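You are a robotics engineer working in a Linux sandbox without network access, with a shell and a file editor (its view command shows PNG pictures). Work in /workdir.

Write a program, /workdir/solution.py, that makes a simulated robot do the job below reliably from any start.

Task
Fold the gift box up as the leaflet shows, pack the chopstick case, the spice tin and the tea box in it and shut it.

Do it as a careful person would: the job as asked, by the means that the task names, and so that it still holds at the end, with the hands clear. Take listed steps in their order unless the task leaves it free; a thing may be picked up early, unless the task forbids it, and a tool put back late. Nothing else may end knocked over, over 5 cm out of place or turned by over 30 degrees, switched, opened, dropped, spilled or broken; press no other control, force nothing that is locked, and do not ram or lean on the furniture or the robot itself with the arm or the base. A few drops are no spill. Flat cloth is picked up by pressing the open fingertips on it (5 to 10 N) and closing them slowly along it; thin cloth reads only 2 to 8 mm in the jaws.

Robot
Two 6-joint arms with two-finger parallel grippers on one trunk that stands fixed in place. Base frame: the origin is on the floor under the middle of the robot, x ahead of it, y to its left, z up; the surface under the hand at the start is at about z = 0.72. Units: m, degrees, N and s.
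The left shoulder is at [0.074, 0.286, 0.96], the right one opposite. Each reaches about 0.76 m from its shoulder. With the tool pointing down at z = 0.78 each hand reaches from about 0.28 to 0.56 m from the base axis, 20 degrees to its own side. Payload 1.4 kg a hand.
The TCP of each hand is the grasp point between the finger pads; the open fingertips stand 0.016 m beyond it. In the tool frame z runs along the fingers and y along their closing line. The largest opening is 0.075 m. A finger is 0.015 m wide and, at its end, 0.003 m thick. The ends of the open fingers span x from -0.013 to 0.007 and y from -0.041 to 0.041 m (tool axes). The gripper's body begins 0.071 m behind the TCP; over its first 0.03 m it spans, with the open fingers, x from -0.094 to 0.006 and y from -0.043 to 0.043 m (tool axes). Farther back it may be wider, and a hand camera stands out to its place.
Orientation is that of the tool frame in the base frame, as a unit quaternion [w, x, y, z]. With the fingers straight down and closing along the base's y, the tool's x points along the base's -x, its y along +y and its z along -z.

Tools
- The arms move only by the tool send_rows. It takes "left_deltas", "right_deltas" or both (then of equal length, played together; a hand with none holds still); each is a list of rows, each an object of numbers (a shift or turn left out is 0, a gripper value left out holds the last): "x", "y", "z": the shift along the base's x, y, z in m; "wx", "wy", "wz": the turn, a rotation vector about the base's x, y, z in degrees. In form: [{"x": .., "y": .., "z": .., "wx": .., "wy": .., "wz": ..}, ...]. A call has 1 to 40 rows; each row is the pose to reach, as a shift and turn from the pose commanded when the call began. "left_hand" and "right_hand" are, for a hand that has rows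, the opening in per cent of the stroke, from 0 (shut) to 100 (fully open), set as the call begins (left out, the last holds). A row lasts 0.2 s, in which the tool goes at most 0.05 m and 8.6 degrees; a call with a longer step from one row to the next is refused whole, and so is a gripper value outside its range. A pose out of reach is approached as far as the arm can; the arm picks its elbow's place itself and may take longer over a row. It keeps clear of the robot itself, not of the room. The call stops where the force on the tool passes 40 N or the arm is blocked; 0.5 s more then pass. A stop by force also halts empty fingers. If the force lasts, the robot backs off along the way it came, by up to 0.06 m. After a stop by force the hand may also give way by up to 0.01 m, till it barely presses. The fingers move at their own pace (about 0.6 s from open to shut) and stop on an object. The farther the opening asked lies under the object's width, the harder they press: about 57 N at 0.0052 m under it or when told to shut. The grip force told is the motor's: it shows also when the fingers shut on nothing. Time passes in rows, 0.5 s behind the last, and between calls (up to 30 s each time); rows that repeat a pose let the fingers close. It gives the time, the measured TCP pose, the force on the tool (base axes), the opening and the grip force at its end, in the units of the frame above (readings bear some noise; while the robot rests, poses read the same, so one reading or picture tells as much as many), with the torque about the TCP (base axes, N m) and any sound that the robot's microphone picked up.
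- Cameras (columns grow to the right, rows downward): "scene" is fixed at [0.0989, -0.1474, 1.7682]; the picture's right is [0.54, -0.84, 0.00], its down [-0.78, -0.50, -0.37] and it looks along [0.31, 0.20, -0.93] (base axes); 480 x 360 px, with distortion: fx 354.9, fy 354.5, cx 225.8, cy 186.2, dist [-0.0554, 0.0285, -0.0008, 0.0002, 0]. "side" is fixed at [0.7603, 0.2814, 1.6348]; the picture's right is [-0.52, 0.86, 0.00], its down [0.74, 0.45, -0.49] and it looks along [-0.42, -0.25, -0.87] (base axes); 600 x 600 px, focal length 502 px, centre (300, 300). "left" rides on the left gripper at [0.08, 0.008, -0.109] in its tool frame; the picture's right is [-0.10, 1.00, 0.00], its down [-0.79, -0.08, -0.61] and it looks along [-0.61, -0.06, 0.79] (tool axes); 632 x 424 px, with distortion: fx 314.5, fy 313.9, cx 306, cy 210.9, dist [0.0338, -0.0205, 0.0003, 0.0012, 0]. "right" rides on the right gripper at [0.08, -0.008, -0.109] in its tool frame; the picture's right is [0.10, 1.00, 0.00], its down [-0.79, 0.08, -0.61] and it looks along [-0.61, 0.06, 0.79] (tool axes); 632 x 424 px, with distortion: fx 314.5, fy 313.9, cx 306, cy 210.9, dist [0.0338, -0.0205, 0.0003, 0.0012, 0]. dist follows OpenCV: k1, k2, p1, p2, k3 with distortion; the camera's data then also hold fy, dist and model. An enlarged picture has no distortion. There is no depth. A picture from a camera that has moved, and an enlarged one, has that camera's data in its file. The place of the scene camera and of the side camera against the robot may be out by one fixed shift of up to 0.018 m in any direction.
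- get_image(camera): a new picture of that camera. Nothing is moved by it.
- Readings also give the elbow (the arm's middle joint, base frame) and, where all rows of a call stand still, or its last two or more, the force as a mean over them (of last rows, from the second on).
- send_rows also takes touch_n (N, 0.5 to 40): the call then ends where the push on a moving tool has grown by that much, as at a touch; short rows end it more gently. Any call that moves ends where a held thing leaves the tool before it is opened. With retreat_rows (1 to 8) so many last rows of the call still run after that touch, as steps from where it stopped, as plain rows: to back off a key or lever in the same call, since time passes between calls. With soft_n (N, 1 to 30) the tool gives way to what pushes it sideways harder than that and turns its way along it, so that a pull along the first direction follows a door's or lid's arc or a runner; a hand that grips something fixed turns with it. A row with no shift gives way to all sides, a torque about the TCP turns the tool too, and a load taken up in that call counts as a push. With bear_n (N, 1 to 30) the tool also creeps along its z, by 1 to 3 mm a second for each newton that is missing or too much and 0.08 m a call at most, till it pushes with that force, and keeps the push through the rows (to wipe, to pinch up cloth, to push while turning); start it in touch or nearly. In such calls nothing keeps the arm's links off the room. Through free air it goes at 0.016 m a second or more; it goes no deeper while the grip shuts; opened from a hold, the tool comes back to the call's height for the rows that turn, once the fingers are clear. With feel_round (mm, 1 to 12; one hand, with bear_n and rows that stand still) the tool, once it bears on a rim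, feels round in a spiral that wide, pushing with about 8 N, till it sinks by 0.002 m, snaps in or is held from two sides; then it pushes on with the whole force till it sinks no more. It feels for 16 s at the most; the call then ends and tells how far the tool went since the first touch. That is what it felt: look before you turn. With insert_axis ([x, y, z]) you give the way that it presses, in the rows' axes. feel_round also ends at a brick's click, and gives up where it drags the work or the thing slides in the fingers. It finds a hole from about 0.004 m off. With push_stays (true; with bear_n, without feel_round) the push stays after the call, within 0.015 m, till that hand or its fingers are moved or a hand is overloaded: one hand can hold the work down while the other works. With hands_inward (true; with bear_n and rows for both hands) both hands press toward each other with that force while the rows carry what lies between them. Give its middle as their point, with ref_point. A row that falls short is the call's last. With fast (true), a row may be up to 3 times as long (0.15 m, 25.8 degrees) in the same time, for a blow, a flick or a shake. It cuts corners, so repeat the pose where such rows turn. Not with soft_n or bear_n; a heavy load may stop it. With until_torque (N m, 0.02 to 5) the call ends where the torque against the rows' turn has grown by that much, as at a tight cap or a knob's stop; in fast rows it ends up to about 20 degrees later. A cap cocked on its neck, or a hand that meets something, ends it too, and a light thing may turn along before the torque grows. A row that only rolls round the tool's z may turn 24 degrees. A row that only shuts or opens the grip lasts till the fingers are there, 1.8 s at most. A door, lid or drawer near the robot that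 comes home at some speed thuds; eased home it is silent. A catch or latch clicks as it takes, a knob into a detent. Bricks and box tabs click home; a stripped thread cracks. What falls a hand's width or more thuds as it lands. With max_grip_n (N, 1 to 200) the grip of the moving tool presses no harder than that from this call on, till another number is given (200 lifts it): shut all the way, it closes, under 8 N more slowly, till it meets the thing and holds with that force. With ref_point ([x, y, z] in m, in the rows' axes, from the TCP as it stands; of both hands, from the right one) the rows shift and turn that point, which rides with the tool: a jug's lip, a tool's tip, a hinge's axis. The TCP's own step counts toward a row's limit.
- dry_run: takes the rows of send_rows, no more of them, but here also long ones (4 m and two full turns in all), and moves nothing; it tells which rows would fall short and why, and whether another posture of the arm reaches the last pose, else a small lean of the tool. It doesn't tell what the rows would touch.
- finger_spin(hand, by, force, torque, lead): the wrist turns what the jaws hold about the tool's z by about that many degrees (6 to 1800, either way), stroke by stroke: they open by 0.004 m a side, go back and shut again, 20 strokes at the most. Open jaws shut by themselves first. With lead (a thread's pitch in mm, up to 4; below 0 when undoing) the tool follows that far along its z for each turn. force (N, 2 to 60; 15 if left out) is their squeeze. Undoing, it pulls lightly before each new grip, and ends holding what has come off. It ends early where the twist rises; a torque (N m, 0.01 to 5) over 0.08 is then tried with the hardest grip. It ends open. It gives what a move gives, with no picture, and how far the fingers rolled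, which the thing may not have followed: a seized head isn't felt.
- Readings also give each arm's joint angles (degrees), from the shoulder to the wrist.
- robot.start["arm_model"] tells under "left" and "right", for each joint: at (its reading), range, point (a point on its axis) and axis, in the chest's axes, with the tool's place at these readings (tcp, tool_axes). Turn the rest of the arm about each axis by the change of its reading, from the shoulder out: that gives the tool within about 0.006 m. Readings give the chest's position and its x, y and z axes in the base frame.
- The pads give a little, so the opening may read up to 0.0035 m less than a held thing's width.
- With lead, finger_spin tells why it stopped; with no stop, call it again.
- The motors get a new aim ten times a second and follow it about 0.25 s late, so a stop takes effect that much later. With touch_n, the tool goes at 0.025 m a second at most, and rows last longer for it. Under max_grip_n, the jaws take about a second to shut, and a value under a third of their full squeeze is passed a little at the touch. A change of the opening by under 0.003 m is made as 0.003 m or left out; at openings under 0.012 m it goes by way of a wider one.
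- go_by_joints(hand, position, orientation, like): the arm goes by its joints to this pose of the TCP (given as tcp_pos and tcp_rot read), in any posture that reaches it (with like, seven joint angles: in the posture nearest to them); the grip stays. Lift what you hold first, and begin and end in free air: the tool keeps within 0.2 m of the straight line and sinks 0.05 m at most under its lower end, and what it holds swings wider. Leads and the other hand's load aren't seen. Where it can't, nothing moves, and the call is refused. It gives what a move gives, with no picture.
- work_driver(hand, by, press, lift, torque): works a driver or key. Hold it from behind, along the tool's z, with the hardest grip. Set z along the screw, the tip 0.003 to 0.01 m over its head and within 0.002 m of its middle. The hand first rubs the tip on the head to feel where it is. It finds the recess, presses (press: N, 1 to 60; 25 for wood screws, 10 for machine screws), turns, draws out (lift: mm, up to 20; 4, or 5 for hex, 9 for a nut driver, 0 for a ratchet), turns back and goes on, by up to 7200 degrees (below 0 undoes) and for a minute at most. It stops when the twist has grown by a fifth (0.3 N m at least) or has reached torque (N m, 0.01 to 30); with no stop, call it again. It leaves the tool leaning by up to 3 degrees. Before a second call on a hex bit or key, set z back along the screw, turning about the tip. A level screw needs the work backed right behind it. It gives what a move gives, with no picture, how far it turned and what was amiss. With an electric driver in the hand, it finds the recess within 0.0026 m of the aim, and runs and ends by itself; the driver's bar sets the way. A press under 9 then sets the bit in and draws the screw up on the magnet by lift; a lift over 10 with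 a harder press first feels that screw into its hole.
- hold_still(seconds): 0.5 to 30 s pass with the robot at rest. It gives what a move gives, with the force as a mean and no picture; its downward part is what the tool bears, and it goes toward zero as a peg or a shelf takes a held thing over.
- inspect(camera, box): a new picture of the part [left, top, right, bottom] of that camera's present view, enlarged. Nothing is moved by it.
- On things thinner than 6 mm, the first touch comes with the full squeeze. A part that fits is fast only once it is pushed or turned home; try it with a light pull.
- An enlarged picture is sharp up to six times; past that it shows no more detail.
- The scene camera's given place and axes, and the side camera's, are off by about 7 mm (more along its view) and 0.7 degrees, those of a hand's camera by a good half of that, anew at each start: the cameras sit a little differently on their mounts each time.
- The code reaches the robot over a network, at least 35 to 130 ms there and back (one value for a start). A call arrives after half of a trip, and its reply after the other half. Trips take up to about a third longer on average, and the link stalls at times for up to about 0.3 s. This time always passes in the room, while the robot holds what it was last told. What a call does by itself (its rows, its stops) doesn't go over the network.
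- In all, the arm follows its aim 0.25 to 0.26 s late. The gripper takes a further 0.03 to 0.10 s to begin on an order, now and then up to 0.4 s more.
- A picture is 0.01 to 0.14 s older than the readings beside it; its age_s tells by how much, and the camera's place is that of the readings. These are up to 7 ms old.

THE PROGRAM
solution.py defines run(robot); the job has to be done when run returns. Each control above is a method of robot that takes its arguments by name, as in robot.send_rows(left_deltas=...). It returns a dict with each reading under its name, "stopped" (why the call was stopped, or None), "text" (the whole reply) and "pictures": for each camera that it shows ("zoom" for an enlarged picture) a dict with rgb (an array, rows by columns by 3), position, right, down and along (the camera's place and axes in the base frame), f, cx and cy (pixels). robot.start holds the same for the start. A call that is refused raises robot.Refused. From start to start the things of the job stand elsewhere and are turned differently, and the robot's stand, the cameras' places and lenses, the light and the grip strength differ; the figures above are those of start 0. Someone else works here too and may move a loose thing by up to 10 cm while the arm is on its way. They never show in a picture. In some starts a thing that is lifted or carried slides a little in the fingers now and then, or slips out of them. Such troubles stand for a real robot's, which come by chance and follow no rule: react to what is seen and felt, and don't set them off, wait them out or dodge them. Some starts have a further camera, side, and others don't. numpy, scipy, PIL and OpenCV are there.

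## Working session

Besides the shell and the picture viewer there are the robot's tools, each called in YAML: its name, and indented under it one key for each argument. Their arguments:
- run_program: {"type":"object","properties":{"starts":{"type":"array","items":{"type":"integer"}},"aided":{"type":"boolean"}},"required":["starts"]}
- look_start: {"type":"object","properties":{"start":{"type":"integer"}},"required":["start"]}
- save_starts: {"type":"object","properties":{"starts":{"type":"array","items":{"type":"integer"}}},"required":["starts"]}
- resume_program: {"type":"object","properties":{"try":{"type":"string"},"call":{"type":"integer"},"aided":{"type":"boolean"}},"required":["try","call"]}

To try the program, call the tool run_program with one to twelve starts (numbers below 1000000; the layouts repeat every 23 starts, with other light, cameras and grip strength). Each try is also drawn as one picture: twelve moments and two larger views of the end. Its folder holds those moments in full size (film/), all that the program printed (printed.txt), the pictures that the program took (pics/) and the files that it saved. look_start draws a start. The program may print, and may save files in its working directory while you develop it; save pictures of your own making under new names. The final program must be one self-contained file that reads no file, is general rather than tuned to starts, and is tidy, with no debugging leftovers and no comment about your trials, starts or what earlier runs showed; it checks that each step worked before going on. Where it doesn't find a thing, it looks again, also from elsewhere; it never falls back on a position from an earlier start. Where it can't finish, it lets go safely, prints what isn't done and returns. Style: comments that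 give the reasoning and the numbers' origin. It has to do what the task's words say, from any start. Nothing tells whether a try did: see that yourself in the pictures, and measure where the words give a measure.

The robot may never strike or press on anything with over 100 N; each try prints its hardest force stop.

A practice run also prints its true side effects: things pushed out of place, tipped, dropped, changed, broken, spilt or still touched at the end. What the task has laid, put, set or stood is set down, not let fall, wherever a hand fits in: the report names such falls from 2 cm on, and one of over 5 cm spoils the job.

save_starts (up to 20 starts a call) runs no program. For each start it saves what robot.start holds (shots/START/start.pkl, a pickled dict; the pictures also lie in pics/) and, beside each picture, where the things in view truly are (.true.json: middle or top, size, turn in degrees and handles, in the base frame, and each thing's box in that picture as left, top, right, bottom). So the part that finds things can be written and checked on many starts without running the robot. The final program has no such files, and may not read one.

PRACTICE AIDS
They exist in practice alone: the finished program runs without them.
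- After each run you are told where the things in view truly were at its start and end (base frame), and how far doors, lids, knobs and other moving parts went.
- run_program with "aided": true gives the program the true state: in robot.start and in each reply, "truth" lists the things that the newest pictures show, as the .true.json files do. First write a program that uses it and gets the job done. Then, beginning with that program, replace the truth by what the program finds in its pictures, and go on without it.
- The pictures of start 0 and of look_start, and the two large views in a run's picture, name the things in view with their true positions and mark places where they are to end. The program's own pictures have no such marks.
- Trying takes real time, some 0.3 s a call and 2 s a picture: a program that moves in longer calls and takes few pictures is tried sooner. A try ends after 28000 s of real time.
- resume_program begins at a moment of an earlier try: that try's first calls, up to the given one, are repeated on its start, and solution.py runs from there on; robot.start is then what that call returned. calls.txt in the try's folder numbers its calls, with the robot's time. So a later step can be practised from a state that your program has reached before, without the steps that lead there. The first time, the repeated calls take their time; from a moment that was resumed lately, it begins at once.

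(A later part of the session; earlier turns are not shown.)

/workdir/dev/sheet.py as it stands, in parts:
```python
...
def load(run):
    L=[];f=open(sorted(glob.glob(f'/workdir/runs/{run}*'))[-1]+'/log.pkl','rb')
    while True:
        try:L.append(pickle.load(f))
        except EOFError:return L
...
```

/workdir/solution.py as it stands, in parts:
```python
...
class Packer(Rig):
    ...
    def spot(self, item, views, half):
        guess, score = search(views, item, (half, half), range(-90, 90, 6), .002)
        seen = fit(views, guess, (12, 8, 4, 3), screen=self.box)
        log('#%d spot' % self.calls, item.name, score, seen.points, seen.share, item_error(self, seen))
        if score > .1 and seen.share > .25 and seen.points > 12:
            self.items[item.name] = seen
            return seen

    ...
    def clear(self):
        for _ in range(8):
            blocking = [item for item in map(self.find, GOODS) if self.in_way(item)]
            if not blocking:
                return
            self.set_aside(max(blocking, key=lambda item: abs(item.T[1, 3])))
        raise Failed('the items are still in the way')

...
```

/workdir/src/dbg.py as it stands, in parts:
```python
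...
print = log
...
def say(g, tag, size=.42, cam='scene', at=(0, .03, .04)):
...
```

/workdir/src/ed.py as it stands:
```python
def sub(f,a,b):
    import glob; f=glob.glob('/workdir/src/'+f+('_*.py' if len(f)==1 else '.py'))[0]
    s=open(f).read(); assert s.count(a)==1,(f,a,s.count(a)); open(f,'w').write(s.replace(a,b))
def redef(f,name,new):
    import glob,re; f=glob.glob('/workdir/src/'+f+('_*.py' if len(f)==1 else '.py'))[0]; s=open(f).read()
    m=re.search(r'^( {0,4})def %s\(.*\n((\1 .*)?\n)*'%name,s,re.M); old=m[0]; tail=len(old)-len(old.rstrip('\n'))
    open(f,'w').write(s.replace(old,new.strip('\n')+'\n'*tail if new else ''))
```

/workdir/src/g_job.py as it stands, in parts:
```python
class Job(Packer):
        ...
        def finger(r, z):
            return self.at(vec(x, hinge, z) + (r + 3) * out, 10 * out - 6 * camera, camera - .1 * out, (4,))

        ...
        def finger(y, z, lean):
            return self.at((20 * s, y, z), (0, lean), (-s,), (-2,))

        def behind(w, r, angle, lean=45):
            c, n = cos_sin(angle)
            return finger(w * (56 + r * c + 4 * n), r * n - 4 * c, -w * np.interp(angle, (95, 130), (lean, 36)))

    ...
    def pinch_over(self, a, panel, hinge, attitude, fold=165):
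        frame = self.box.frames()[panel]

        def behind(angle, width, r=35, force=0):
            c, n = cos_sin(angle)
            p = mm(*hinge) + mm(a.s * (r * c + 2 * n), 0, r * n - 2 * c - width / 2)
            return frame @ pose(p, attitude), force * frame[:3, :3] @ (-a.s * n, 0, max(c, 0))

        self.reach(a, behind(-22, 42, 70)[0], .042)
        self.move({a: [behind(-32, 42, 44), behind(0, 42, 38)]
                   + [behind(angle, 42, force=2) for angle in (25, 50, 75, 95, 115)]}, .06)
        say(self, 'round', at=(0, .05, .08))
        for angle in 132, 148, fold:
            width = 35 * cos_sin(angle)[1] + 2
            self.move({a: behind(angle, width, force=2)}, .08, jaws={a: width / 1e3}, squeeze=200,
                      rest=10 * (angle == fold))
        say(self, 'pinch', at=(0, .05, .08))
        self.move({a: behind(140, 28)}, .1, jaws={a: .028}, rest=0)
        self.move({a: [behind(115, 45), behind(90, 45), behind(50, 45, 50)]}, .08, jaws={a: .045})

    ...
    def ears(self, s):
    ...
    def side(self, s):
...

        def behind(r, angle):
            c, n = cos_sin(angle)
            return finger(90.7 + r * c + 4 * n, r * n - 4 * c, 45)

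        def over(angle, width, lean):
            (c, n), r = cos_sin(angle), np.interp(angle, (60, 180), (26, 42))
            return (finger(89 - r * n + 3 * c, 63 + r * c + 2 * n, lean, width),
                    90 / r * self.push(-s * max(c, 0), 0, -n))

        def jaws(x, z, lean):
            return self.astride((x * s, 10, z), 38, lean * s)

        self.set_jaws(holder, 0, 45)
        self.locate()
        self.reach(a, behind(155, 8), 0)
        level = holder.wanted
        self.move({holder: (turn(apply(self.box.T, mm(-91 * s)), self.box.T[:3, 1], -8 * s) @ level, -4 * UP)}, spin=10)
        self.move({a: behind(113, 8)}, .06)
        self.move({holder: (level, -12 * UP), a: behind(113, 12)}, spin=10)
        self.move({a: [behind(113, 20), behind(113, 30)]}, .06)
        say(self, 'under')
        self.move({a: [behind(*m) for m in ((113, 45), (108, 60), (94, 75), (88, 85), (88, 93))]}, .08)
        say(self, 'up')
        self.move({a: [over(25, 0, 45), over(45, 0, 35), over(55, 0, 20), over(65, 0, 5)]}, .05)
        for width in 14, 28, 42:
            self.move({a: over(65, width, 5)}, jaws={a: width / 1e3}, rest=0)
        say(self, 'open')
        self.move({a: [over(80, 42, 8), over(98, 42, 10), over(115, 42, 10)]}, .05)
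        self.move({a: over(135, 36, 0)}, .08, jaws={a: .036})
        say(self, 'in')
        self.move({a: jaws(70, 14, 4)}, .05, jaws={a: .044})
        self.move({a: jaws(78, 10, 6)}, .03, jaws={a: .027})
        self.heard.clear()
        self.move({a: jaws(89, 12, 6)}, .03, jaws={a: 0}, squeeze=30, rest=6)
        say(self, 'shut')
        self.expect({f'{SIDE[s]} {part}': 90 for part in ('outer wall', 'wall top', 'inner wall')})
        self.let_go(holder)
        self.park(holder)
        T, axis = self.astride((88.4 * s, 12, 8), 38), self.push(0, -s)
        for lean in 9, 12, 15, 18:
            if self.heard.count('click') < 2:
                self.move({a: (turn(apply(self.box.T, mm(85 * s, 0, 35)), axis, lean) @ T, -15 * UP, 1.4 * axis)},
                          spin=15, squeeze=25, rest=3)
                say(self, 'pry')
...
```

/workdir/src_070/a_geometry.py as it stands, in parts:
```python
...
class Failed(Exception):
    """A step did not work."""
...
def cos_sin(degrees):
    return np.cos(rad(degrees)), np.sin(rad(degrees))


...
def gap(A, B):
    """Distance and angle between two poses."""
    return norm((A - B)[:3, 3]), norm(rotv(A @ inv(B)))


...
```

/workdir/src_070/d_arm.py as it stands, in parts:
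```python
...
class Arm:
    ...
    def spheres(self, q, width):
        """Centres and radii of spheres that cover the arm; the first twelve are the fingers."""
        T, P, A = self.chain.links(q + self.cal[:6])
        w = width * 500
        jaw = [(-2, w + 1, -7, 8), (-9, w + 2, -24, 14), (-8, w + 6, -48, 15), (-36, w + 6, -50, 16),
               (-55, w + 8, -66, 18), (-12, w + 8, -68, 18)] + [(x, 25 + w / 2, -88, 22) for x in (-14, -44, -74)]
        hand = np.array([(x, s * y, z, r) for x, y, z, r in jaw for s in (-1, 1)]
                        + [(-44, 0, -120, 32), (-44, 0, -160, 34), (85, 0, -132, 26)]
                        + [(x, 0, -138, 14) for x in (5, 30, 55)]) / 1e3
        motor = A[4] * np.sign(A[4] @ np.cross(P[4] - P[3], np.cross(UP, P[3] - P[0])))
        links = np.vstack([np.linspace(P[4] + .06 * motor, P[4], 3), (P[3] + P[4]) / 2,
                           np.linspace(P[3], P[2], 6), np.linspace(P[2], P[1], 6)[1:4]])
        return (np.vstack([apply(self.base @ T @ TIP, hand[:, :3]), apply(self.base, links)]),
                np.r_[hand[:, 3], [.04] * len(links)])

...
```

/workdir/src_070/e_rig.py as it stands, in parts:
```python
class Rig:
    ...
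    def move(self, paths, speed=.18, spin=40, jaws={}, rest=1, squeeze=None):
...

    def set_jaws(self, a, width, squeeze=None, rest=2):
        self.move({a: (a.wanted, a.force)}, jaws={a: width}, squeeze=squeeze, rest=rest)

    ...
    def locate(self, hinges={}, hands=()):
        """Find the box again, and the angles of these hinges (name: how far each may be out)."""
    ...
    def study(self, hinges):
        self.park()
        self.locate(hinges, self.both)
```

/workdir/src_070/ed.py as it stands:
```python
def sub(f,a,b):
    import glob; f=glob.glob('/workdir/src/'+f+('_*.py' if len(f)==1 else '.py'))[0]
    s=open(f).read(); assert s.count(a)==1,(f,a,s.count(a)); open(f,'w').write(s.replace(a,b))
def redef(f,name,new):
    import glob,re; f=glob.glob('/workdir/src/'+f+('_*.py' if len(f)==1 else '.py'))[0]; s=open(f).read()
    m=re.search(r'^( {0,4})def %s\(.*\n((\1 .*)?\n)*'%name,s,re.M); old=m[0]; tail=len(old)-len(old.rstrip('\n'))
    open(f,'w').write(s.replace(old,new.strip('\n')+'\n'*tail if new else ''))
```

View /workdir/dev/t.png

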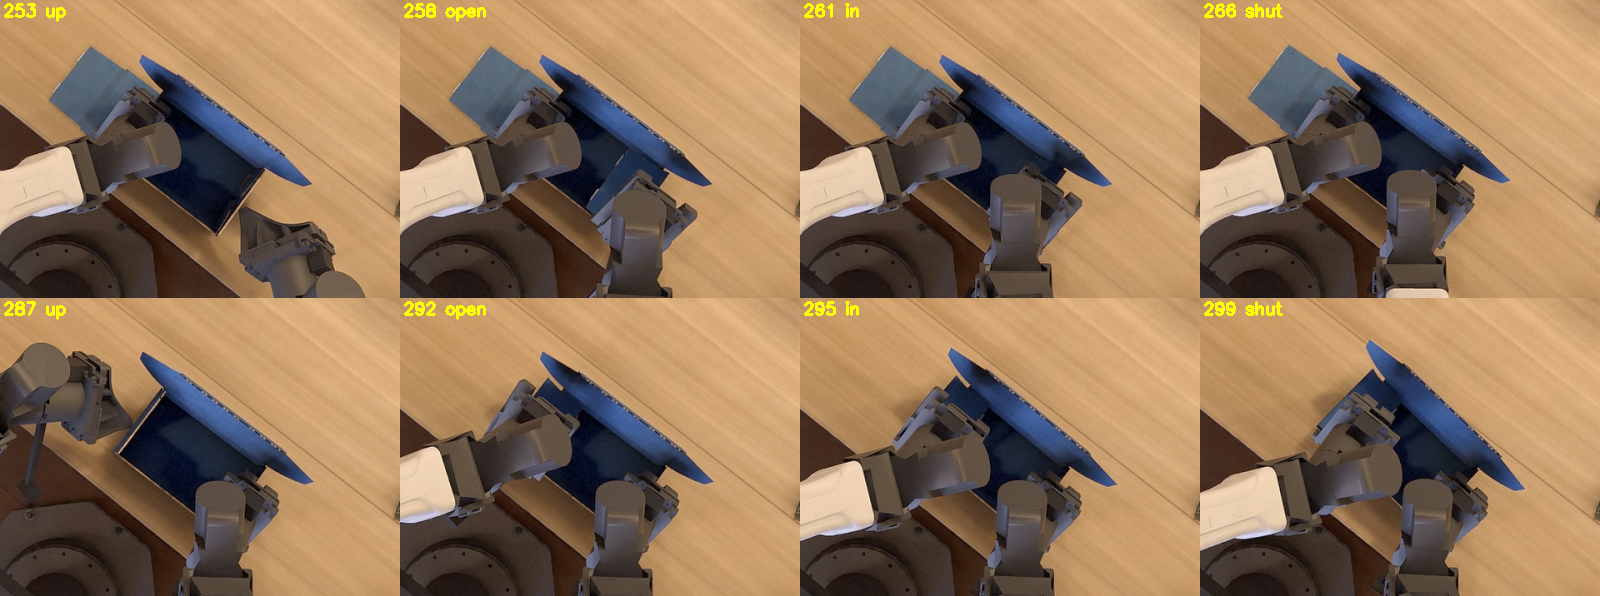

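```bash
cd /workdir/src
python3 - <<'E'
from ed import *
sub('g','''        def behind(r, angle):
            c, n = cos_sin(angle)
            return finger(90.7 + r * c + 4 * n, r * n - 4 * c, 45)
''','''        def behind(r, angle, width=0):
            c, n = cos_sin(angle)
            return finger(90.7 + r * c + 4 * n, r * n - 4 * c, 45, width)
''')
sub('g','''        self.move({a: [behind(113, 20), behind(113, 30)]}, .06)
        say(self, 'under')
        self.move({a: [behind(*m) for m in ((113, 45), (108, 60), (94, 75), (88, 85), (88, 93))]}, .08)
        say(self, 'up')
        self.move({a: [over(25, 0, 45), over(45, 0, 35), over(55, 0, 20), over(65, 0, 5)]}, .05)
        for width in 14, 28, 42:
            self.move({a: over(65, width, 5)}, jaws={a: width / 1e3}, rest=0)
        say(self, 'open')
        self.move({a: [over(80, 42, 8), over(98, 42, 10), over(115, 42, 10)]}, .05)
        self.move({a: over(135, 36, 0)}, .08, jaws={a: .036})
        say(self, 'in')
        self.move({a: jaws(70, 14, 4)}, .05, jaws={a: .044})
        self.move({a: jaws(78, 10, 6)}, .03, jaws={a: .027})
        self.heard.clear()
        self.move({a: jaws(89, 12, 6)}, .03, jaws={a: 0}, squeeze=30, rest=6)
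        say(self, 'shut')
''','''        self.move({a: [behind(113, 20), behind(113, 30), behind(113, 40)]}, .06)
        self.move({a: behind(113, 45, 42)}, jaws={a: .042}, squeeze=200, rest=2)
        say(self, 'under')
        self.move({a: [behind(*m, 42) for m in ((108, 60), (94, 75), (88, 85), (88, 93))]}, .08)
        say(self, 'up')
        self.move({a: [over(25, 42, 45), over(45, 42, 45), over(65, 42, 42), over(80, 42, 31)]}, .05)
        say(self, 'open')
        self.confirm(a, 15)
        self.move({a: [over(98, 42, 21), over(115, 42, 14)]}, .05)
        self.confirm(a, 15)
        self.move({a: over(135, 36, 0)}, .08, jaws={a: .036})
        say(self, 'in')
        self.confirm(a, 12)
        self.move({a: jaws(70, 14, 4)}, .05, jaws={a: .044})
        self.confirm(a, 12)
        self.move({a: jaws(78, 10, 6)}, .03, jaws={a: .027})
        self.heard.clear()
        self.move({a: jaws(89, 12, 6)}, .03, jaws={a: 0}, squeeze=30, rest=6)
        say(self, 'shut')
        self.confirm(a, 12)
''')
sub('e','''    def set_jaws(''','''    def confirm(self, a, limit):
        """A fingertip that stays over so many mm from its aim has jammed on something, or slipped off it."""
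        if gap(a.tip, a.wanted)[0] > limit / 1e3:
            raise Failed(f'the {a.hand} hand is off its path')

    def set_jaws(''')
sub('e',"        self.locate(hinges, self.both)","        self.locate(hinges)")
sub('g','''        say(self, 'round', at=(0, .05, .08))
''','''        say(self, 'round', at=(0, .05, .08))
        self.confirm(a, 12)
''')
E
SHOW=clamp,side,pinch_over,shut ./mk 074_start8/ears
```

```text
(no output)
```

```bash
cd /workdir && sed -n '180,186p;226,233p' runs/074_start8/calls.txt | cut -c1-120
```

```text
180 352.6 s inspect
181 352.6 s get_image
182 352.7 s get_image
183 359.0 s send_rows
184 359.1 s inspect
185 360.5 s send_rows
186 363.1 s send_rows
226 451.0 s send_rows
227 456.4 s send_rows
228 456.5 s inspect
229 456.6 s get_image
230 456.6 s get_image
231 462.7 s send_rows
232 462.8 s inspect
233 465.0 s send_rows
```

resume_program:
  try: "074_start8"
  call: 230
  aided: true

```text
start 8: the program ran to its end; ended at 620 s after 120 calls; force stops 0; side effects: none; picture: runs/075_start8/film.png
truly, at the start (base frame, m): gift box middle [0.478, 0.076, 0.721], turned -72.0 degrees; chopstick case middle [0.542, 0.48, 0.728], turned -37.0 degrees; gift box inside top [0.482, 0.078, 0.722], turned -72.0 degrees; spice tin middle [0.408, -0.256, 0.729], turned -64.0 degrees; tea box middle [0.666, -0.179, 0.729], turned 104.0 degrees; gift box right front ear middle [0.431, -0.057, 0.721], turned to -0.0 degrees (shut 90.0, open 0.0); gift box front wall middle [0.395, 0.05, 0.721], turned to 0.0 degrees (shut 90.0, open 0.0); gift box right outer wall middle [0.515, -0.04, 0.721], turned to -0.0 degrees (shut 90.0, open 0.0); gift box right wall top middle [0.525, -0.072, 0.721], turned to 0.0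 degrees (shut 90.0, open 0.0); gift box right inner wall middle [0.535, -0.103, 0.721], turned to 0.0 degrees (shut 90.0, open 0.0); gift box left front ear middle [0.363, 0.159, 0.721], turned to -0.0 degrees (shut 90.0, open 0.0); gift box left wall top middle [0.431, 0.225, 0.721], turned to 0.0 degrees (shut 90.0, open 0.0); gift box left inner wall middle [0.421, 0.256, 0.721], turned to 0.0 degrees (shut 90.0, open 0.0); gift box left outer wall middle [0.441, 0.193, 0.721], turned to -0.0 degrees (shut 90.0, open 0.0); gift box right back ear middle [0.594, -0.006, 0.721], turned to 0.0 degrees (shut 90.0, open 0.0); gift box back wall middle [0.561, 0.103, 0.721], turned to -0.0 degrees (shut 90.0, open 0.0)
truly, at the end (base frame, m): gift box middle [0.438, 0.003, 0.721], turned -90.0 degrees; chopstick case middle [0.542, 0.48, 0.728], turned -37.0 degrees; gift box inside top [0.442, 0.003, 0.722], turned -90.0 degrees; spice tin middle [0.443, 0.033, 0.731], turned 0.0 degrees; tea box middle [0.593, -0.311, 0.729], turned 104.0 degrees
truly, parts that move: gift box right front ear turns from 90 (shut) to 0 (open) degrees: -0 at the start, -10.5 to 167.5 on the way, 89.5 at the end; gift box front wall turns from 90 (shut) to 0 (open) degrees: 0 at the start, 0 to 91.3 on the way, 90.9 at the end; gift box right outer wall turns from 90 (shut) to 0 (open) degrees: -0 at the start, -0 to 90.4 on the way, 89.6 at the end; gift box right wall top turns from 90 (shut) to 0 (open) degrees: 0 at the start, -0.1 to 103.3 on the way, 89.6 at the end; gift box right inner wall turns from 90 (shut) to 0 (open) degrees: 0 at the start, 0 to 109.7 on the way, 90.7 at the end; gift box left front ear turns from 90 (shut) to 0 (open) degrees: -0 at the start, -10.5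 to 168.3 on the way, 89.5 at the end; gift box left wall top turns from 90 (shut) to 0 (open) degrees: 0 at the start, 0 to 103.4 on the way, 89.7 at the end; gift box left inner wall turns from 90 (shut) to 0 (open) degrees: 0 at the start, 0 to 101.6 on the way, 90.7 at the end
```

```bash
cd /workdir && src/l
```

```text
== 075_start8
#232 locate 358 0.94 err [0.4 -0.2 -0. ]
#243 clamped L [-88 11 9] e[1 1 3] w1 R [163 106 99] e[3 1 -1] | bw=87 lid=-8 | box 423 4 -90
#245 locate 264 0.84 err [0.3 -0.1 0.1]
#252 under L [-90 8 6] e[-1 0 0] w1 R [190 -2 62] e[2 1 0] w42 | riw=8 row=37 rwt=8 | box 425 5 -88
#254 up L [-90 7 6] e[0 -1 0] w1 R [107 0 73] e[2 2 -1] w42 | rfe=93 riw=4 rwt=5 | box 425 5 -88
#256 open L [-90 8 6] e[0 -1 0] w1 R [78 -6 56] e[-1 -3 -3] w43 | rfe=93 riw=11 rwt=87 | box 425 5 -88
#259 in L [-90 8 6] e[0 -1 0] w1 R [73 -3 39] e[-7 0 0] w36 | riw=31 rwt=103 | box 425 5 -88
!262 stopped in row 5 (right hand): the held thing left the tool; the commanded pose is now the measured one
#264 shut L [-91 9 6] e[-1 1 -1] w2 R [84 12 14] e[-5 3 2] w6 | riw=109 rwt=71 | box 427 8 -88 tilt 1
#270 pry R [85 14 10] e[-8 2 1] w9 | lbe=87 lid=-8 riw=102 rwt=78 | box 430 12 -87
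#272 pry R [86 14 9] e[-8 2 0] w12 | lbe=87 lid=-8 riw=95 rwt=85 | box 430 12 -87
!273 heard: click, click
#274 pry R [87 14 9] e[-9 2 -1] w15 | lbe=87 lid=-8 | box 431 12 -87
#277 locate 175 0.77 err [-0.3 -0.1 -0.1] rfe 95/90
#284 under L [-190 -4 58] e[-1 -1 -4] w42 R [90 8 8] e[-1 3 0] w5 | liw=8 low=36 lwt=8 | box 434 6 -89
#286 up L [-106 -6 70] e[-1 -3 -4] w42 R [90 9 9] e[-1 4 0] w5 | liw=4 lwt=5 | box 434 6 -89
#288 open L [-79 -10 52] e[1 -7 -7] w42 R [89 8 9] e[-2 4 0] w5 | liw=10 low=87 | box 434 6 -89
#291 in L [-74 -7 36] e[5 -4 -3] w37 R [90 8 8] e[-1 3 0] w5 | liw=34 lwt=103 | box 434 6 -89
#295 shut L [-85 10 12] e[4 0 0] w6 R [92 9 7] e[1 4 -1] w6 | liw=101 lwt=79 | box 437 4 -91 tilt 1
#301 pry L [-84 8 4] e[8 -3 -5] w9 | liw=94 lwt=87 lid=-8 | box 439 1 -92
!302 heard: click, click
#303 pry L [-86 9 3] e[8 -3 -6] w12 | lid=-8 | box 439 1 -92
#312 locate 254 0.60 err [-0.9 0.6 -1. ] lid -5 tf 16
CHECKPOINT sides 312 t=583 10:08:09
#322 taken R [377 -43 31] e[1 1 3] w44
#323 locate 130 0.62 err [0.6 -1.2 -0.3] rfe 95/90
#324 over R [-29 1 83] e[2 0 0] w44
#327 put R [-32 2 7] e[-1 2 2] w52
#330 locate 130 0.62 err [0.5 -1.5 -0.4]
pack: the spice tin is not to be seen
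pack: the spice tin is not to be seen
pack: the spice tin is not to be seen
pack: the spice tin is not to be seen
[('run', 1411), ('attempt', 965), ('pack', 910), ('find', 813)] Failed('the spice tin is not to be seen')
```

```bash
cd /workdir && grep -A3 "^#330 loc" runs/075_start8/out.txt; python3 dev/sheet.py 075 3 500 323 331 334
```

```text
#330 locate 130 0.62 err [0.5 -1.5 -0.4]
#331 spot spice tin 0.07 46 0.82 [-3. 0. -0.]
#333 spot spice tin 0.00 0 0.00 [-235. -560. -70.]
#334 spot spice tin 0.00 0 0.00 [127. -533. -60.]
```

View /workdir/dev/t.png

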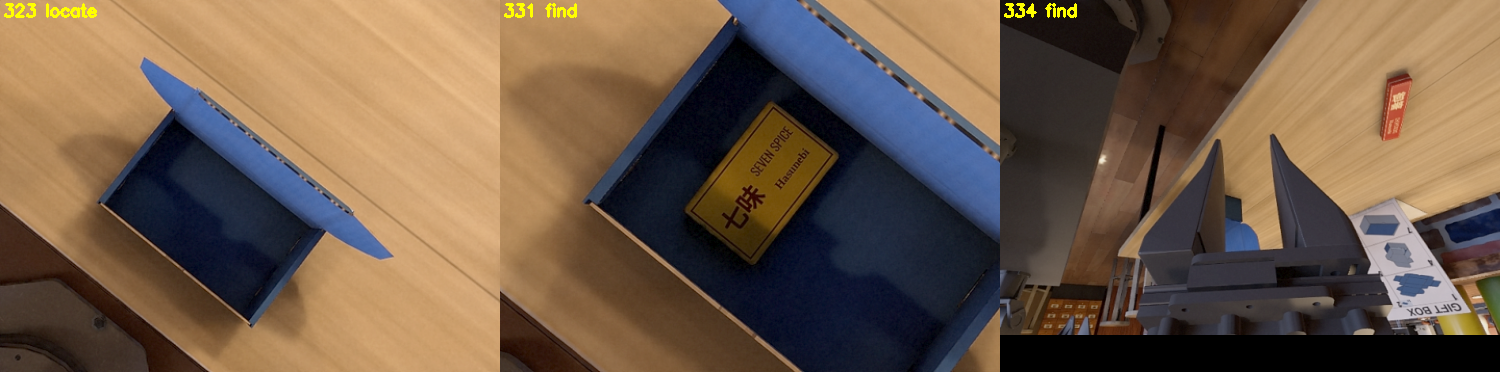

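```bash
cd /workdir && python3 - <<'E'
import json
d=json.load(open('shots/4/pics/000_scene.true.json'))
print({k:v for k,v in d.items() if k!='things'})
for t in d['things']:
    if t['name'] in('gift box inside','gift box','tea box','chopstick case'): print(t)
E
grep -h " spot " runs/07*/out.txt | awk '{print $(NF-5),$(NF-4),$(NF-3),$(NF-2),$(NF-1),$NF}' | sort -n | uniq | head -24
```

```text
{'time_s': 0.0}
{'name': 'gift box', 'centre': [0.332, 0.069, 0.721], 'size': [0.181, 0.112, 0.002], 'yaw': -90.0, 'tilt': 0, 'foot_top_z': [0.72, 0.722], 'box': [183, 171, 247, 246]}
{'name': 'chopstick case', 'centre': [0.431, 0.337, 0.728], 'size': [0.13, 0.028, 0.017], 'yaw': 170.0, 'tilt': 0, 'foot_top_z': [0.72, 0.737]}
{'name': 'gift box inside', 'top': [0.336, 0.069, 0.722], 'size': [0.142, 0.086], 'yaw': -90.0}
{'name': 'tea box', 'centre': [0.471, -0.228, 0.729], 'size': [0.08, 0.046, 0.018], 'yaw': 17.0, 'tilt': 0, 'foot_top_z': [0.72, 0.738], 'box': [298, 259, 330, 292]}
0.00 0 0.00 [-138. -652. 88.]
0.00 0 0.00 [-157. -556. -14.]
0.00 0 0.00 [-221. 501. -24.]
0.00 0 0.00 [-235. -560. -70.]
0.00 0 0.00 [-28. -601. 88.]
0.00 0 0.00 [-64. -543. -6.]
0.00 0 0.00 [127. -533. -60.]
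0.00 0 0.00 [171. 75. 48.]
0.00 0 0.00 [186. 306. 82.]
0.00 0 0.00 [192. 496. 50.]
0.00 0 0.00 [256. 497. 80.]
0.00 0 0.00 [304. -403. -34.]
box 0.70249736 46 0.62 [463. -228.]
box 0.73 51 0.72 [664. -158.]
box 0.73522455 51 0.72 [664. -158.]
box 0.86 43 0.77 [477. -263.]
case 0.5756866 51 0.59 [420. 338.]
case 0.62 56 0.63 [545. 499.]
case 0.62471694 56 0.63 [545. 499.]
case 0.64 71 0.80 [416. 251.]
tin 0.24 25 0.39 [302. -366.]
tin 0.31 34 0.52 [408. -239.]
tin 0.31504318 34 0.52 [408. -239.]
tin 0.3394665 27 0.69 [277. -252.]
```

```bash
cd /workdir/src
python3 - <<'E'
from ed import *
sub('f',"if score > .1 and seen.share > .25 and seen.points > 12:","if score + seen.share > .45 and seen.share > .25 and seen.points > 12:")
sub('d',"+ [(-44, 0, -120, 32),","+ [(-14, 0, -88, 22), (-44, 0, -120, 32),")
E
SHOW=walls,back_ear,clamp,side,pinch_over,shut ./mk
```

```text
(no output)
```

run_program:
  starts: [0,1,2,3,5,17]
  aided: true

```text
start 0: the program ran to its end; ended at 312 s after 172 calls; force stops 0; side effects: none; picture: runs/076_start0/film.png
truly, at the start (base frame, m): gift box middle [0.45, -0.078, 0.721], turned 14.0 degrees; chopstick case middle [0.241, 0.301, 0.728], turned 122.0 degrees; gift box inside top [0.449, -0.075, 0.722], turned 14.0 degrees; spice tin middle [0.323, -0.272, 0.729], turned -18.0 degrees; tea box middle [0.417, -0.412, 0.729], turned -19.0 degrees; gift box left lid wing middle [0.306, 0.066, 0.721], turned to 0.0 degrees (shut 90.0, open 0.0); gift box left back ear middle [0.32, -0.022, 0.721], turned to 0.0 degrees (shut 90.0, open 0.0); gift box lid middle [0.409, 0.09, 0.721], turned to -0.0 degrees (shut 90.0, open 0.0); gift box left front ear middle [0.36, -0.188, 0.721], turned to -0.0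 degrees (shut 90.0, open 0.0); gift box left wall top middle [0.299, -0.115, 0.721], turned to 0.0 degrees (shut 90.0, open 0.0); gift box left outer wall middle [0.331, -0.107, 0.721], turned to -0.0 degrees (shut 90.0, open 0.0); gift box back wall middle [0.429, 0.006, 0.721], turned to -0.0 degrees (shut 90.0, open 0.0); gift box left inner wall middle [0.267, -0.123, 0.721], turned to 0.0 degrees (shut 90.0, open 0.0); gift box tuck flap middle [0.389, 0.17, 0.721], turned to -0.0 degrees (shut 90.0, open 0.0); gift box front wall middle [0.471, -0.163, 0.721], turned to 0.0 degrees (shut 90.0, open 0.0); gift box right lid wing middle [0.512, 0.116, 0.721], turned to 0.0 degrees (shut 90.0, open 0.0)
truly, at the end (base frame, m): gift box middle [0.407, -0.05, 0.721], turned 2.0 degrees; chopstick case middle [0.363, 0.37, 0.728], turned -180.0 degrees; gift box inside top [0.407, -0.046, 0.722], turned 2.0 degrees; spice tin middle [0.539, -0.368, 0.729], turned 0.0 degrees; tea box middle [0.417, -0.412, 0.729], turned -19.0 degrees; gift box back wall middle [0.403, 0.037, 0.721], turned to 0.0 degrees (shut 90.0, open 0.0); gift box front wall middle [0.411, -0.136, 0.721], turned to 0.0 degrees (shut 90.0, open 0.0); gift box right back ear middle [0.517, 0.041, 0.721], turned to 0.0 degrees (shut 90.0, open 0.0); gift box right outer wall middle [0.529, -0.044, 0.721], turned to 0.0 degrees (shut 90.0, open 0.0); gift box right front ear middle [0.524, -0.13, 0.721], turned to 0.0 degrees (shut 90.0, open 0.0); gift box right wall top middle [0.562, -0.043, 0.721], turned to 0.0 degrees (shut 90.0, open 0.0); gift box lid middle [0.4, 0.123, 0.721], turned to -0.0 degrees (shut 90.0, open 0.0); gift box left back ear middle [0.29, 0.031, 0.721], turned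 to 0.0 degrees (shut 90.0, open 0.0); gift box left outer wall middle [0.285, -0.055, 0.721], turned to 0.0 degrees (shut 90.0, open 0.0); gift box right lid wing middle [0.505, 0.129, 0.721], turned to 0.0 degrees (shut 90.0, open 0.0); gift box left front ear middle [0.298, -0.14, 0.721], turned to 0.0 degrees (shut 90.0, open 0.0)
truly, parts that move: gift box left lid wing turns from 90 (shut) to 0 (open) degrees: 0 at the start, 0 to 0 on the way, 0 at the end; gift box left back ear turns from 90 (shut) to 0 (open) degrees: 0 at the start, 0 to 0 on the way, 0 at the end; gift box lid turns from 90 (shut) to 0 (open) degrees: -0 at the start, -0 to -0 on the way, -0 at the end; gift box left front ear turns from 90 (shut) to 0 (open) degrees: -0 at the start, -0 to -0 on the way, 0 at the end; gift box left wall top turns from 90 (shut) to 0 (open) degrees: 0 at the start, 0 to 0 on the way, 0 at the end; gift box left outer wall turns from 90 (shut) to 0 (open) degrees: -0 at the start, -0 to -0 on the way, 0 at the end; gift box back wall turns from 90 (shut) to 0 (open) degrees: -0 at the start, -0 to -0 on the way, 0 at the end; gift box left inner wall turns from 90 (shut) to 0 (open) degrees: 0 at the start, 0 to 0 on the way, 0 at the end

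start 1: the program ran to its end; ended at 385 s after 194 calls; force stops 0; side effects: gift box is still touched; gift box front is still touched; gift box left front ear is still touched; picture: runs/076_start1/film.png
truly, at the start (base frame, m): gift box middle [0.495, -0.05, 0.721], turned 31.0 degrees; chopstick case middle [0.486, 0.221, 0.728], turned -20.0 degrees; gift box inside top [0.493, -0.046, 0.722], turned 31.0 degrees; spice tin middle [0.547, -0.363, 0.729], turned -9.0 degrees; tea box middle [0.386, -0.374, 0.729], turned -160.0 degrees; gift box left lid wing middle [0.314, 0.044, 0.721], turned to 0.0 degrees (shut 90.0, open 0.0); gift box lid middle [0.405, 0.098, 0.721], turned to -0.0 degrees (shut 90.0, open 0.0); gift box left back ear middle [0.354, -0.036, 0.721], turned to 0.0 degrees (shut 90.0, open 0.0); gift box tuck flap middle [0.362, 0.169, 0.721], turned to -0.0 degrees (shut 90.0, open 0.0); gift box back wall middle [0.449, 0.025, 0.721], turned to -0.0 degrees (shut 90.0, open 0.0); gift box left inner wall middle [0.334, -0.147, 0.721], turned to 0.0 degrees (shut 90.0, open 0.0); gift box left outer wall middle [0.39, -0.113, 0.721], turned to -0.0 degrees (shut 90.0, open 0.0); gift box right lid wing middle [0.495, 0.154, 0.721], turned to 0.0 degrees (shut 90.0, open 0.0); gift box left wall top middle [0.362, -0.13, 0.721], turned to 0.0 degrees (shut 90.0, open 0.0); gift box left front ear middle [0.442, -0.182, 0.721], turned to -0.0 degrees (shut 90.0, open 0.0); gift box right back ear middle [0.547, 0.082, 0.721], turned to 0.0 degrees (shut 90.0, open 0.0)
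truly, at the end (base frame, m): gift box middle [0.42, -0.002, 0.721], turned -92.0 degrees; chopstick case middle [0.485, 0.366, 0.728], turned -1.0 degrees; spice tin middle [0.547, -0.363, 0.729], turned -9.0 degrees; tea box middle [0.387, -0.373, 0.729], turned 178.0 degrees; gift box left front ear middle [0.372, 0.065, 0.751], turned to 156.7 degrees (shut 90.0, open 0.0); gift box front wall middle [0.36, 0.0, 0.751], turned to 82.1 degrees (shut 90.0, open 0.0); gift box left outer wall middle [0.424, 0.12, 0.721], turned to 0.0 degrees (shut 90.0, open 0.0); gift box right front ear middle [0.354, -0.113, 0.75], turned to -6.0 degrees (shut 90.0, open 0.0); gift box back wall middle [0.489, -0.004, 0.75], turned to 66.6 degrees (shut 90.0, open 0.0); gift box right outer wall middle [0.416, -0.124, 0.721], turned to 0.5 degrees (shut 90.0, open 0.0); gift box left wall top middle [0.426, 0.153, 0.721], turned to 0.1 degrees (shut 90.0, open 0.0); gift box left back ear middle [0.468, 0.086, 0.758], turned to 87.7 degrees (shut 90.0, open 0.0); gift box right back ear middle [0.485, -0.117, 0.748], turned to -1.0 degrees (shut 90.0, open 0.0); gift box left inner wall middle [0.427, 0.186, 0.721], turned to 0.0 degrees (shut 90.0, open 0.0); gift box right wall top middle [0.415, -0.157, 0.722], turned to 0.0 degrees (shut 90.0, open 0.0); gift box lid middle [0.531, -0.006, 0.824], turned to -9.5 degrees (shut 90.0, open 0.0)
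truly, parts that move: gift box left lid wing turns from 90 (shut) to 0 (open) degrees: 0 at the start, 0 to 0.1 on the way, 0.1 at the end; gift box lid turns from 90 (shut) to 0 (open) degrees: -0 at the start, -24.4 to 9.9 on the way, -9.5 at the end; gift box left back ear turns from 90 (shut) to 0 (open) degrees: 0 at the start, -4.6 to 155.6 on the way, 87.7 at the end; gift box tuck flap turns from 90 (shut) to 0 (open) degrees: -0 at the start, -0 to 54.7 on the way, 19.5 at the end; gift box back wall turns from 90 (shut) to 0 (open) degrees: -0 at the start, -0 to 141.5 on the way, 66.6 at the end; gift box left inner wall turns from 90 (shut) to 0 (open) degrees: 0 at the start, 0 to 0 on the way, 0 at the end; gift box left outer wall turns from 90 (shut) to 0 (open) degrees: -0 at the start, -0 to -0 on the way, 0 at the end; gift box right lid wing turns from 90 (shut) to 0 (open) degrees: 0 at the start, -5.3 to 0.1 on the way, -1.2 at the end

start 2: the program ran to its end; ended at 317 s after 186 calls; force stops 0; side effects: none; picture: runs/076_start2/film.png
truly, at the start (base frame, m): gift box middle [0.433, -0.024, 0.721], turned -174.0 degrees; chopstick case middle [0.48, 0.209, 0.728], turned 40.0 degrees; gift box inside top [0.433, -0.028, 0.722], turned -174.0 degrees; spice tin middle [0.451, -0.385, 0.729], turned -95.0 degrees; tea box middle [0.365, -0.458, 0.729], turned 43.0 degrees; gift box right lid wing middle [0.348, -0.209, 0.721], turned to 0.0 degrees (shut 90.0, open 0.0); gift box right back ear middle [0.33, -0.122, 0.721], turned to 0.0 degrees (shut 90.0, open 0.0); gift box tuck flap middle [0.462, -0.278, 0.721], turned to -0.0 degrees (shut 90.0, open 0.0); gift box lid middle [0.453, -0.196, 0.721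], turned to -0.0 degrees (shut 90.0, open 0.0); gift box back wall middle [0.443, -0.111, 0.721], turned to -0.0 degrees (shut 90.0, open 0.0); gift box right inner wall middle [0.246, -0.045, 0.721], turned to 0.0 degrees (shut 90.0, open 0.0); gift box right wall top middle [0.279, -0.042, 0.721], turned to 0.0 degrees (shut 90.0, open 0.0); gift box right outer wall middle [0.312, -0.038, 0.721], turned to -0.0 degrees (shut 90.0, open 0.0); gift box left lid wing middle [0.558, -0.185, 0.721], turned to 0.0 degrees (shut 90.0, open 0.0); gift box left back ear middle [0.555, -0.096, 0.721], turned to 0.0 degrees (shut 90.0, open 0.0); gift box front wall middle [0.423, 0.062, 0.721], turned to 0.0 degrees (shut 90.0, open 0.0)
truly, at the end (base frame, m): gift box middle [0.397, 0.006, 0.721], turned -177.0 degrees; chopstick case middle [0.508, 0.373, 0.728], turned 0.0 degrees; gift box inside top [0.398, 0.002, 0.722], turned -177.0 degrees; spice tin middle [0.451, -0.385, 0.729], turned -95.0 degrees; tea box middle [0.365, -0.458, 0.729], turned 43.0 degrees; gift box back wall middle [0.402, -0.081, 0.721], turned to 0.0 degrees (shut 90.0, open 0.0); gift box front wall middle [0.392, 0.093, 0.721], turned to 0.0 degrees (shut 90.0, open 0.0); gift box left back ear middle [0.515, -0.072, 0.721], turned to 0.2 degrees (shut 90.0, open 0.0); gift box left outer wall middle [0.519, 0.013, 0.721], turned to 0.0 degrees (shut 90.0, open 0.0); gift box left front ear middle [0.505, 0.098, 0.721], turned to 0.0 degrees (shut 90.0, open 0.0); gift box left wall top middle [0.552, 0.015, 0.721], turned to -0.0 degrees (shut 90.0, open 0.0); gift box lid middle [0.408, -0.166, 0.721], turned to -0.0 degrees (shut 90.0, open 0.0); gift box right back ear middle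 [0.289, -0.086, 0.721], turned to 0.1 degrees (shut 90.0, open 0.0); gift box right outer wall middle [0.276, -0.001, 0.721], turned to 0.2 degrees (shut 90.0, open 0.0); gift box left lid wing middle [0.513, -0.161, 0.721], turned to 0.1 degrees (shut 90.0, open 0.0); gift box right front ear middle [0.279, 0.085, 0.721], turned to 0.0 degrees (shut 90.0, open 0.0)
truly, parts that move: gift box right lid wing turns from 90 (shut) to 0 (open) degrees: 0 at the start, 0 to 0.1 on the way, 0.1 at the end; gift box right back ear turns from 90 (shut) to 0 (open) degrees: 0 at the start, 0 to 0.1 on the way, 0.1 at the end; gift box tuck flap turns from 90 (shut) to 0 (open) degrees: -0 at the start, -0 to 59.1 on the way, 27.3 at the end; gift box lid turns from 90 (shut) to 0 (open) degrees: -0 at the start, -0 to -0 on the way, -0 at the end; gift box back wall turns from 90 (shut) to 0 (open) degrees: -0 at the start, -0 to -0 on the way, 0 at the end; gift box right inner wall turns from 90 (shut) to 0 (open) degrees: 0 at the start, 0 to 0 on the way, 0 at the end; gift box right wall top turns from 90 (shut) to 0 (open) degrees: 0 at the start, 0 to 0 on the way, 0 at the end; gift box right outer wall turns from 90 (shut) to 0 (open) degrees: -0 at the start, -0 to 0.2 on the way, 0.2 at the end

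start 3: the program ran to its end; ended at 575 s after 324 calls; force stops 0; side effects: none; picture: runs/076_start3/film.png
truly, at the start (base frame, m): gift box middle [0.449, 0.077, 0.721], turned -137.0 degrees; chopstick case middle [0.574, 0.401, 0.728], turned -34.0 degrees; gift box inside top [0.451, 0.074, 0.722], turned -137.0 degrees; spice tin middle [0.441, -0.386, 0.729], turned 38.0 degrees; tea box middle [0.389, -0.174, 0.729], turned -84.0 degrees; gift box front wall middle [0.39, 0.141, 0.721], turned to 0.0 degrees (shut 90.0, open 0.0); gift box left front ear middle [0.474, 0.217, 0.721], turned to -0.0 degrees (shut 90.0, open 0.0); gift box right back ear middle [0.423, -0.062, 0.721], turned to 0.0 degrees (shut 90.0, open 0.0); gift box right inner wall middle [0.31, -0.05, 0.721], turned to 0.0 degrees (shut 90.0, open 0.0); gift box right lid wing middle [0.489, -0.123, 0.721], turned to 0.0 degrees (shut 90.0, open 0.0); gift box right wall top middle [0.334, -0.028, 0.721], turned to 0.0 degrees (shut 90.0, open 0.0); gift box right outer wall middle [0.359, -0.005, 0.721], turned to -0.0 degrees (shut 90.0, open 0.0); gift box right front ear middle [0.308, 0.064, 0.721], turned to -0.0 degrees (shut 90.0, open 0.0); gift box left outer wall middle [0.539, 0.16, 0.721], turned to -0.0 degrees (shut 90.0, open 0.0); gift box left wall top middle [0.563, 0.182, 0.721], turned to 0.0 degrees (shut 90.0, open 0.0); gift box left inner wall middle [0.587, 0.204, 0.721], turned to 0.0 degrees (shut 90.0, open 0.0)
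truly, at the end (base frame, m): gift box middle [0.432, 0.013, 0.721], turned -89.0 degrees; chopstick case middle [0.574, 0.401, 0.728], turned -34.0 degrees; gift box inside top [0.436, 0.013, 0.722], turned -89.0 degrees; spice tin middle [0.439, 0.044, 0.731], turned 2.0 degrees; tea box middle [0.521, -0.443, 0.729], turned -180.0 degrees
truly, parts that move: gift box front wall turns from 90 (shut) to 0 (open) degrees: 0 at the start, 0 to 149.7 on the way, 90.5 at the end; gift box left front ear turns from 90 (shut) to 0 (open) degrees: -0 at the start, -20.7 to 169.2 on the way, 89.5 at the end; gift box right back ear turns from 90 (shut) to 0 (open) degrees: 0 at the start, -4.3 to 159.7 on the way, 89.5 at the end; gift box right inner wall turns from 90 (shut) to 0 (open) degrees: 0 at the start, 0 to 109.6 on the way, 91.6 at the end; gift box right lid wing turns from 90 (shut) to 0 (open) degrees: 0 at the start, 0 to 1.6 on the way, 1.4 at the end; gift box right wall top turns from 90 (shut) to 0 (open) degrees: 0 at the start, 0 to 103.5 on the way, 88.7 at the end; gift box right outer wall turns from 90 (shut) to 0 (open) degrees: -0 at the start, -0.1 to 90.4 on the way, 89.6 at the end; gift box right front ear turns from 90 (shut) to 0 (open) degrees: -0 at the start, -20.7 to 168.9 on the way, 89.5 at the end

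start 5: the program ran to its end; ended at 270 s after 160 calls; force stops 0; side effects: none; picture: runs/076_start5/film.png
truly, at the start (base frame, m): gift box middle [0.355, -0.066, 0.721], turned -177.0 degrees; chopstick case middle [0.447, 0.12, 0.728], turned 0.0 degrees; gift box inside top [0.356, -0.07, 0.722], turned -177.0 degrees; spice tin middle [0.294, -0.393, 0.729], turned -86.0 degrees; tea box middle [0.413, -0.488, 0.729], turned 20.0 degrees; gift box tuck flap middle [0.368, -0.321, 0.721], turned to -0.0 degrees (shut 90.0, open 0.0); gift box right lid wing middle [0.258, -0.245, 0.721], turned to 0.0 degrees (shut 90.0, open 0.0); gift box lid middle [0.364, -0.239, 0.721], turned to -0.0 degrees (shut 90.0, open 0.0); gift box right front ear middle [0.238, 0.014, 0.721], turned to -0.0 degrees (shut 90.0, open 0.0); gift box right outer wall middle [0.233, -0.072, 0.721], turned to -0.0 degrees (shut 90.0, open 0.0); gift box front wall middle [0.351, 0.021, 0.721], turned to 0.0 degrees (shut 90.0, open 0.0); gift box right wall top middle [0.2, -0.074, 0.721], turned to -0.0 degrees (shut 90.0, open 0.0); gift box right inner wall middle [0.167, -0.075, 0.721], turned to -0.0 degrees (shut 90.0, open 0.0); gift box right back ear middle [0.246, -0.157, 0.721], turned to 0.0 degrees (shut 90.0, open 0.0); gift box back wall middle [0.36, -0.153, 0.721], turned to -0.0 degrees (shut 90.0, open 0.0); gift box left lid wing middle [0.469, -0.235, 0.721], turned to 0.0 degrees (shut 90.0, open 0.0)
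truly, at the end (base frame, m): gift box middle [0.389, -0.002, 0.721], turned -177.0 degrees; chopstick case middle [0.453, 0.371, 0.728], turned 0.0 degrees; gift box inside top [0.389, -0.006, 0.722], turned -177.0 degrees; spice tin middle [0.532, -0.373, 0.729], turned -1.0 degrees; tea box middle [0.413, -0.488, 0.729], turned 20.0 degrees; gift box lid middle [0.399, -0.174, 0.721], turned to 0.0 degrees (shut 90.0, open 0.0); gift box back wall middle [0.394, -0.089, 0.721], turned to -0.0 degrees (shut 90.0, open 0.0); gift box tuck flap middle [0.403, -0.257, 0.721], turned to 0.0 degrees (shut 90.0, open 0.0); gift box right lid wing middle [0.293, -0.182, 0.721], turned to 0.1 degrees (shut 90.0, open 0.0); gift box left lid wing middle [0.504, -0.169, 0.721], turned to 0.1 degrees (shut 90.0, open 0.0); gift box right back ear middle [0.281, -0.093, 0.721], turned to 0.0 degrees (shut 90.0, open 0.0); gift box left back ear middle [0.507, -0.08, 0.721], turned to 0.0 degrees (shut 90.0, open 0.0); gift box right outer wall middle [0.267, -0.009, 0.721], turned to -0.0 degrees (shut 90.0, open 0.0); gift box left outer wall middle [0.51, 0.005, 0.721], turned to -0.0 degrees (shut 90.0, open 0.0); gift box right wall top middle [0.234, -0.011, 0.721], turned to 0.0 degrees (shut 90.0, open 0.0); gift box left wall top middle [0.544, 0.007, 0.721], turned to 0.0 degrees (shut 90.0, open 0.0)
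truly, parts that move: gift box tuck flap turns from 90 (shut) to 0 (open) degrees: -0 at the start, -0 to 0.1 on the way, 0 at the end; gift box right lid wing turns from 90 (shut) to 0 (open) degrees: 0 at the start, 0 to 0.1 on the way, 0.1 at the end; gift box lid turns from 90 (shut) to 0 (open) degrees: -0 at the start, -0 to -0 on the way, 0 at the end; gift box right front ear turns from 90 (shut) to 0 (open) degrees: -0 at the start, -0 to 0.1 on the way, 0.1 at the end; gift box right outer wall turns from 90 (shut) to 0 (open) degrees: -0 at the start, -0 to -0 on the way, -0 at the end; gift box front wall turns from 90 (shut) to 0 (open) degrees: 0 at the start, 0 to 0 on the way, -0 at the end; gift box right wall top turns from 90 (shut) to 0 (open) degrees: -0 at the start, -0 to -0 on the way, 0 at the end; gift box right inner wall turns from 90 (shut) to 0 (open) degrees: -0 at the start, -0 to -0 on the way, -0 at the end

start 17: the program ran to its end; ended at 729 s after 402 calls; force stops 0; side effects: gift box flap is still touched; picture: runs/076_start17/film.png
truly, at the start (base frame, m): gift box middle [0.356, -0.08, 0.721], turned -104.0 degrees; chopstick case middle [0.443, 0.253, 0.728], turned 35.0 degrees; gift box inside top [0.36, -0.081, 0.722], turned -104.0 degrees; spice tin middle [0.333, -0.368, 0.729], turned 173.0 degrees; tea box middle [0.506, -0.264, 0.731], turned 145.0 degrees; gift box left front ear middle [0.301, 0.05, 0.721], turned to -0.0 degrees (shut 90.0, open 0.0); gift box right inner wall middle [0.311, -0.263, 0.721], turned to 0.0 degrees (shut 90.0, open 0.0); gift box left wall top middle [0.394, 0.071, 0.721], turned to 0.0 degrees (shut 90.0, open 0.0); gift box left outer wall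 middle [0.386, 0.039, 0.721], turned to -0.0 degrees (shut 90.0, open 0.0); gift box left inner wall middle [0.402, 0.103, 0.721], turned to 0.0 degrees (shut 90.0, open 0.0); gift box right wall top middle [0.319, -0.231, 0.721], turned to 0.0 degrees (shut 90.0, open 0.0); gift box right back ear middle [0.412, -0.21, 0.721], turned to 0.0 degrees (shut 90.0, open 0.0); gift box right outer wall middle [0.327, -0.198, 0.721], turned to 0.0 degrees (shut 90.0, open 0.0); gift box front wall middle [0.272, -0.059, 0.721], turned to 0.0 degrees (shut 90.0, open 0.0); gift box left back ear middle [0.466, 0.009, 0.721], turned to 0.0 degrees (shut 90.0, open 0.0); gift box right lid wing middle [0.5, -0.224, 0.721], turned to -0.0 degrees (shut 90.0, open 0.0)
truly, at the end (base frame, m): gift box middle [0.431, 0.001, 0.721], turned -97.0 degrees; chopstick case middle [0.438, -0.004, 0.748], turned -96.0 degrees; gift box inside top [0.435, 0.0, 0.722], turned -97.0 degrees; spice tin middle [0.438, 0.029, 0.731], turned 172.0 degrees; tea box middle [0.429, -0.031, 0.731], turned 172.0 degrees; gift box tuck flap middle [0.496, -0.007, 0.919], turned to 16.7 degrees (shut 90.0, open 0.0); gift box right lid wing middle [0.461, -0.084, 0.842], turned to 94.8 degrees (shut 90.0, open 0.0); gift box lid middle [0.493, -0.007, 0.837], turned to -8.3 degrees (shut 90.0, open 0.0); gift box right wall top middle [0.42, -0.087, 0.783], turned to 90.5 degrees (shut 90.0, open 0.0); gift box right inner wall middle [0.421, -0.085, 0.752], turned to 89.7 degrees (shut 90.0, open 0.0); gift box right outer wall middle [0.42, -0.09, 0.752], turned to 89.6 degrees (shut 90.0, open 0.0); gift box back wall middle [0.486, -0.006, 0.752], turned to 90.4 degrees (shut 90.0, open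 0.0); gift box left lid wing middle [0.506, 0.098, 0.838], turned to -1.1 degrees (shut 90.0, open 0.0); gift box right front ear middle [0.389, -0.084, 0.751], turned to 89.5 degrees (shut 90.0, open 0.0); gift box left wall top middle [0.441, 0.089, 0.783], turned to 88.8 degrees (shut 90.0, open 0.0); gift box front wall middle [0.375, 0.007, 0.752], turned to 89.4 degrees (shut 90.0, open 0.0)
truly, parts that move: gift box left front ear turns from 90 (shut) to 0 (open) degrees: -0 at the start, -12.5 to 167 on the way, 89.5 at the end; gift box right inner wall turns from 90 (shut) to 0 (open) degrees: 0 at the start, 0 to 110.4 on the way, 89.7 at the end; gift box left wall top turns from 90 (shut) to 0 (open) degrees: 0 at the start, -0.1 to 102.3 on the way, 88.8 at the end; gift box left outer wall turns from 90 (shut) to 0 (open) degrees: -0 at the start, -0 to 90.4 on the way, 89.6 at the end; gift box left inner wall turns from 90 (shut) to 0 (open) degrees: 0 at the start, 0 to 105 on the way, 91.6 at the end; gift box right wall top turns from 90 (shut) to 0 (open) degrees: 0 at the start, 0 to 103.2 on the way, 90.5 at the end; gift box right back ear turns from 90 (shut) to 0 (open) degrees: 0 at the start, -1.9 to 157.5 on the way, 89.5 at the end; gift box right outer wall turns from 90 (shut) to 0 (open) degrees: 0 at the start, 0 to 90.4 on the way, 89.6 at the end
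```

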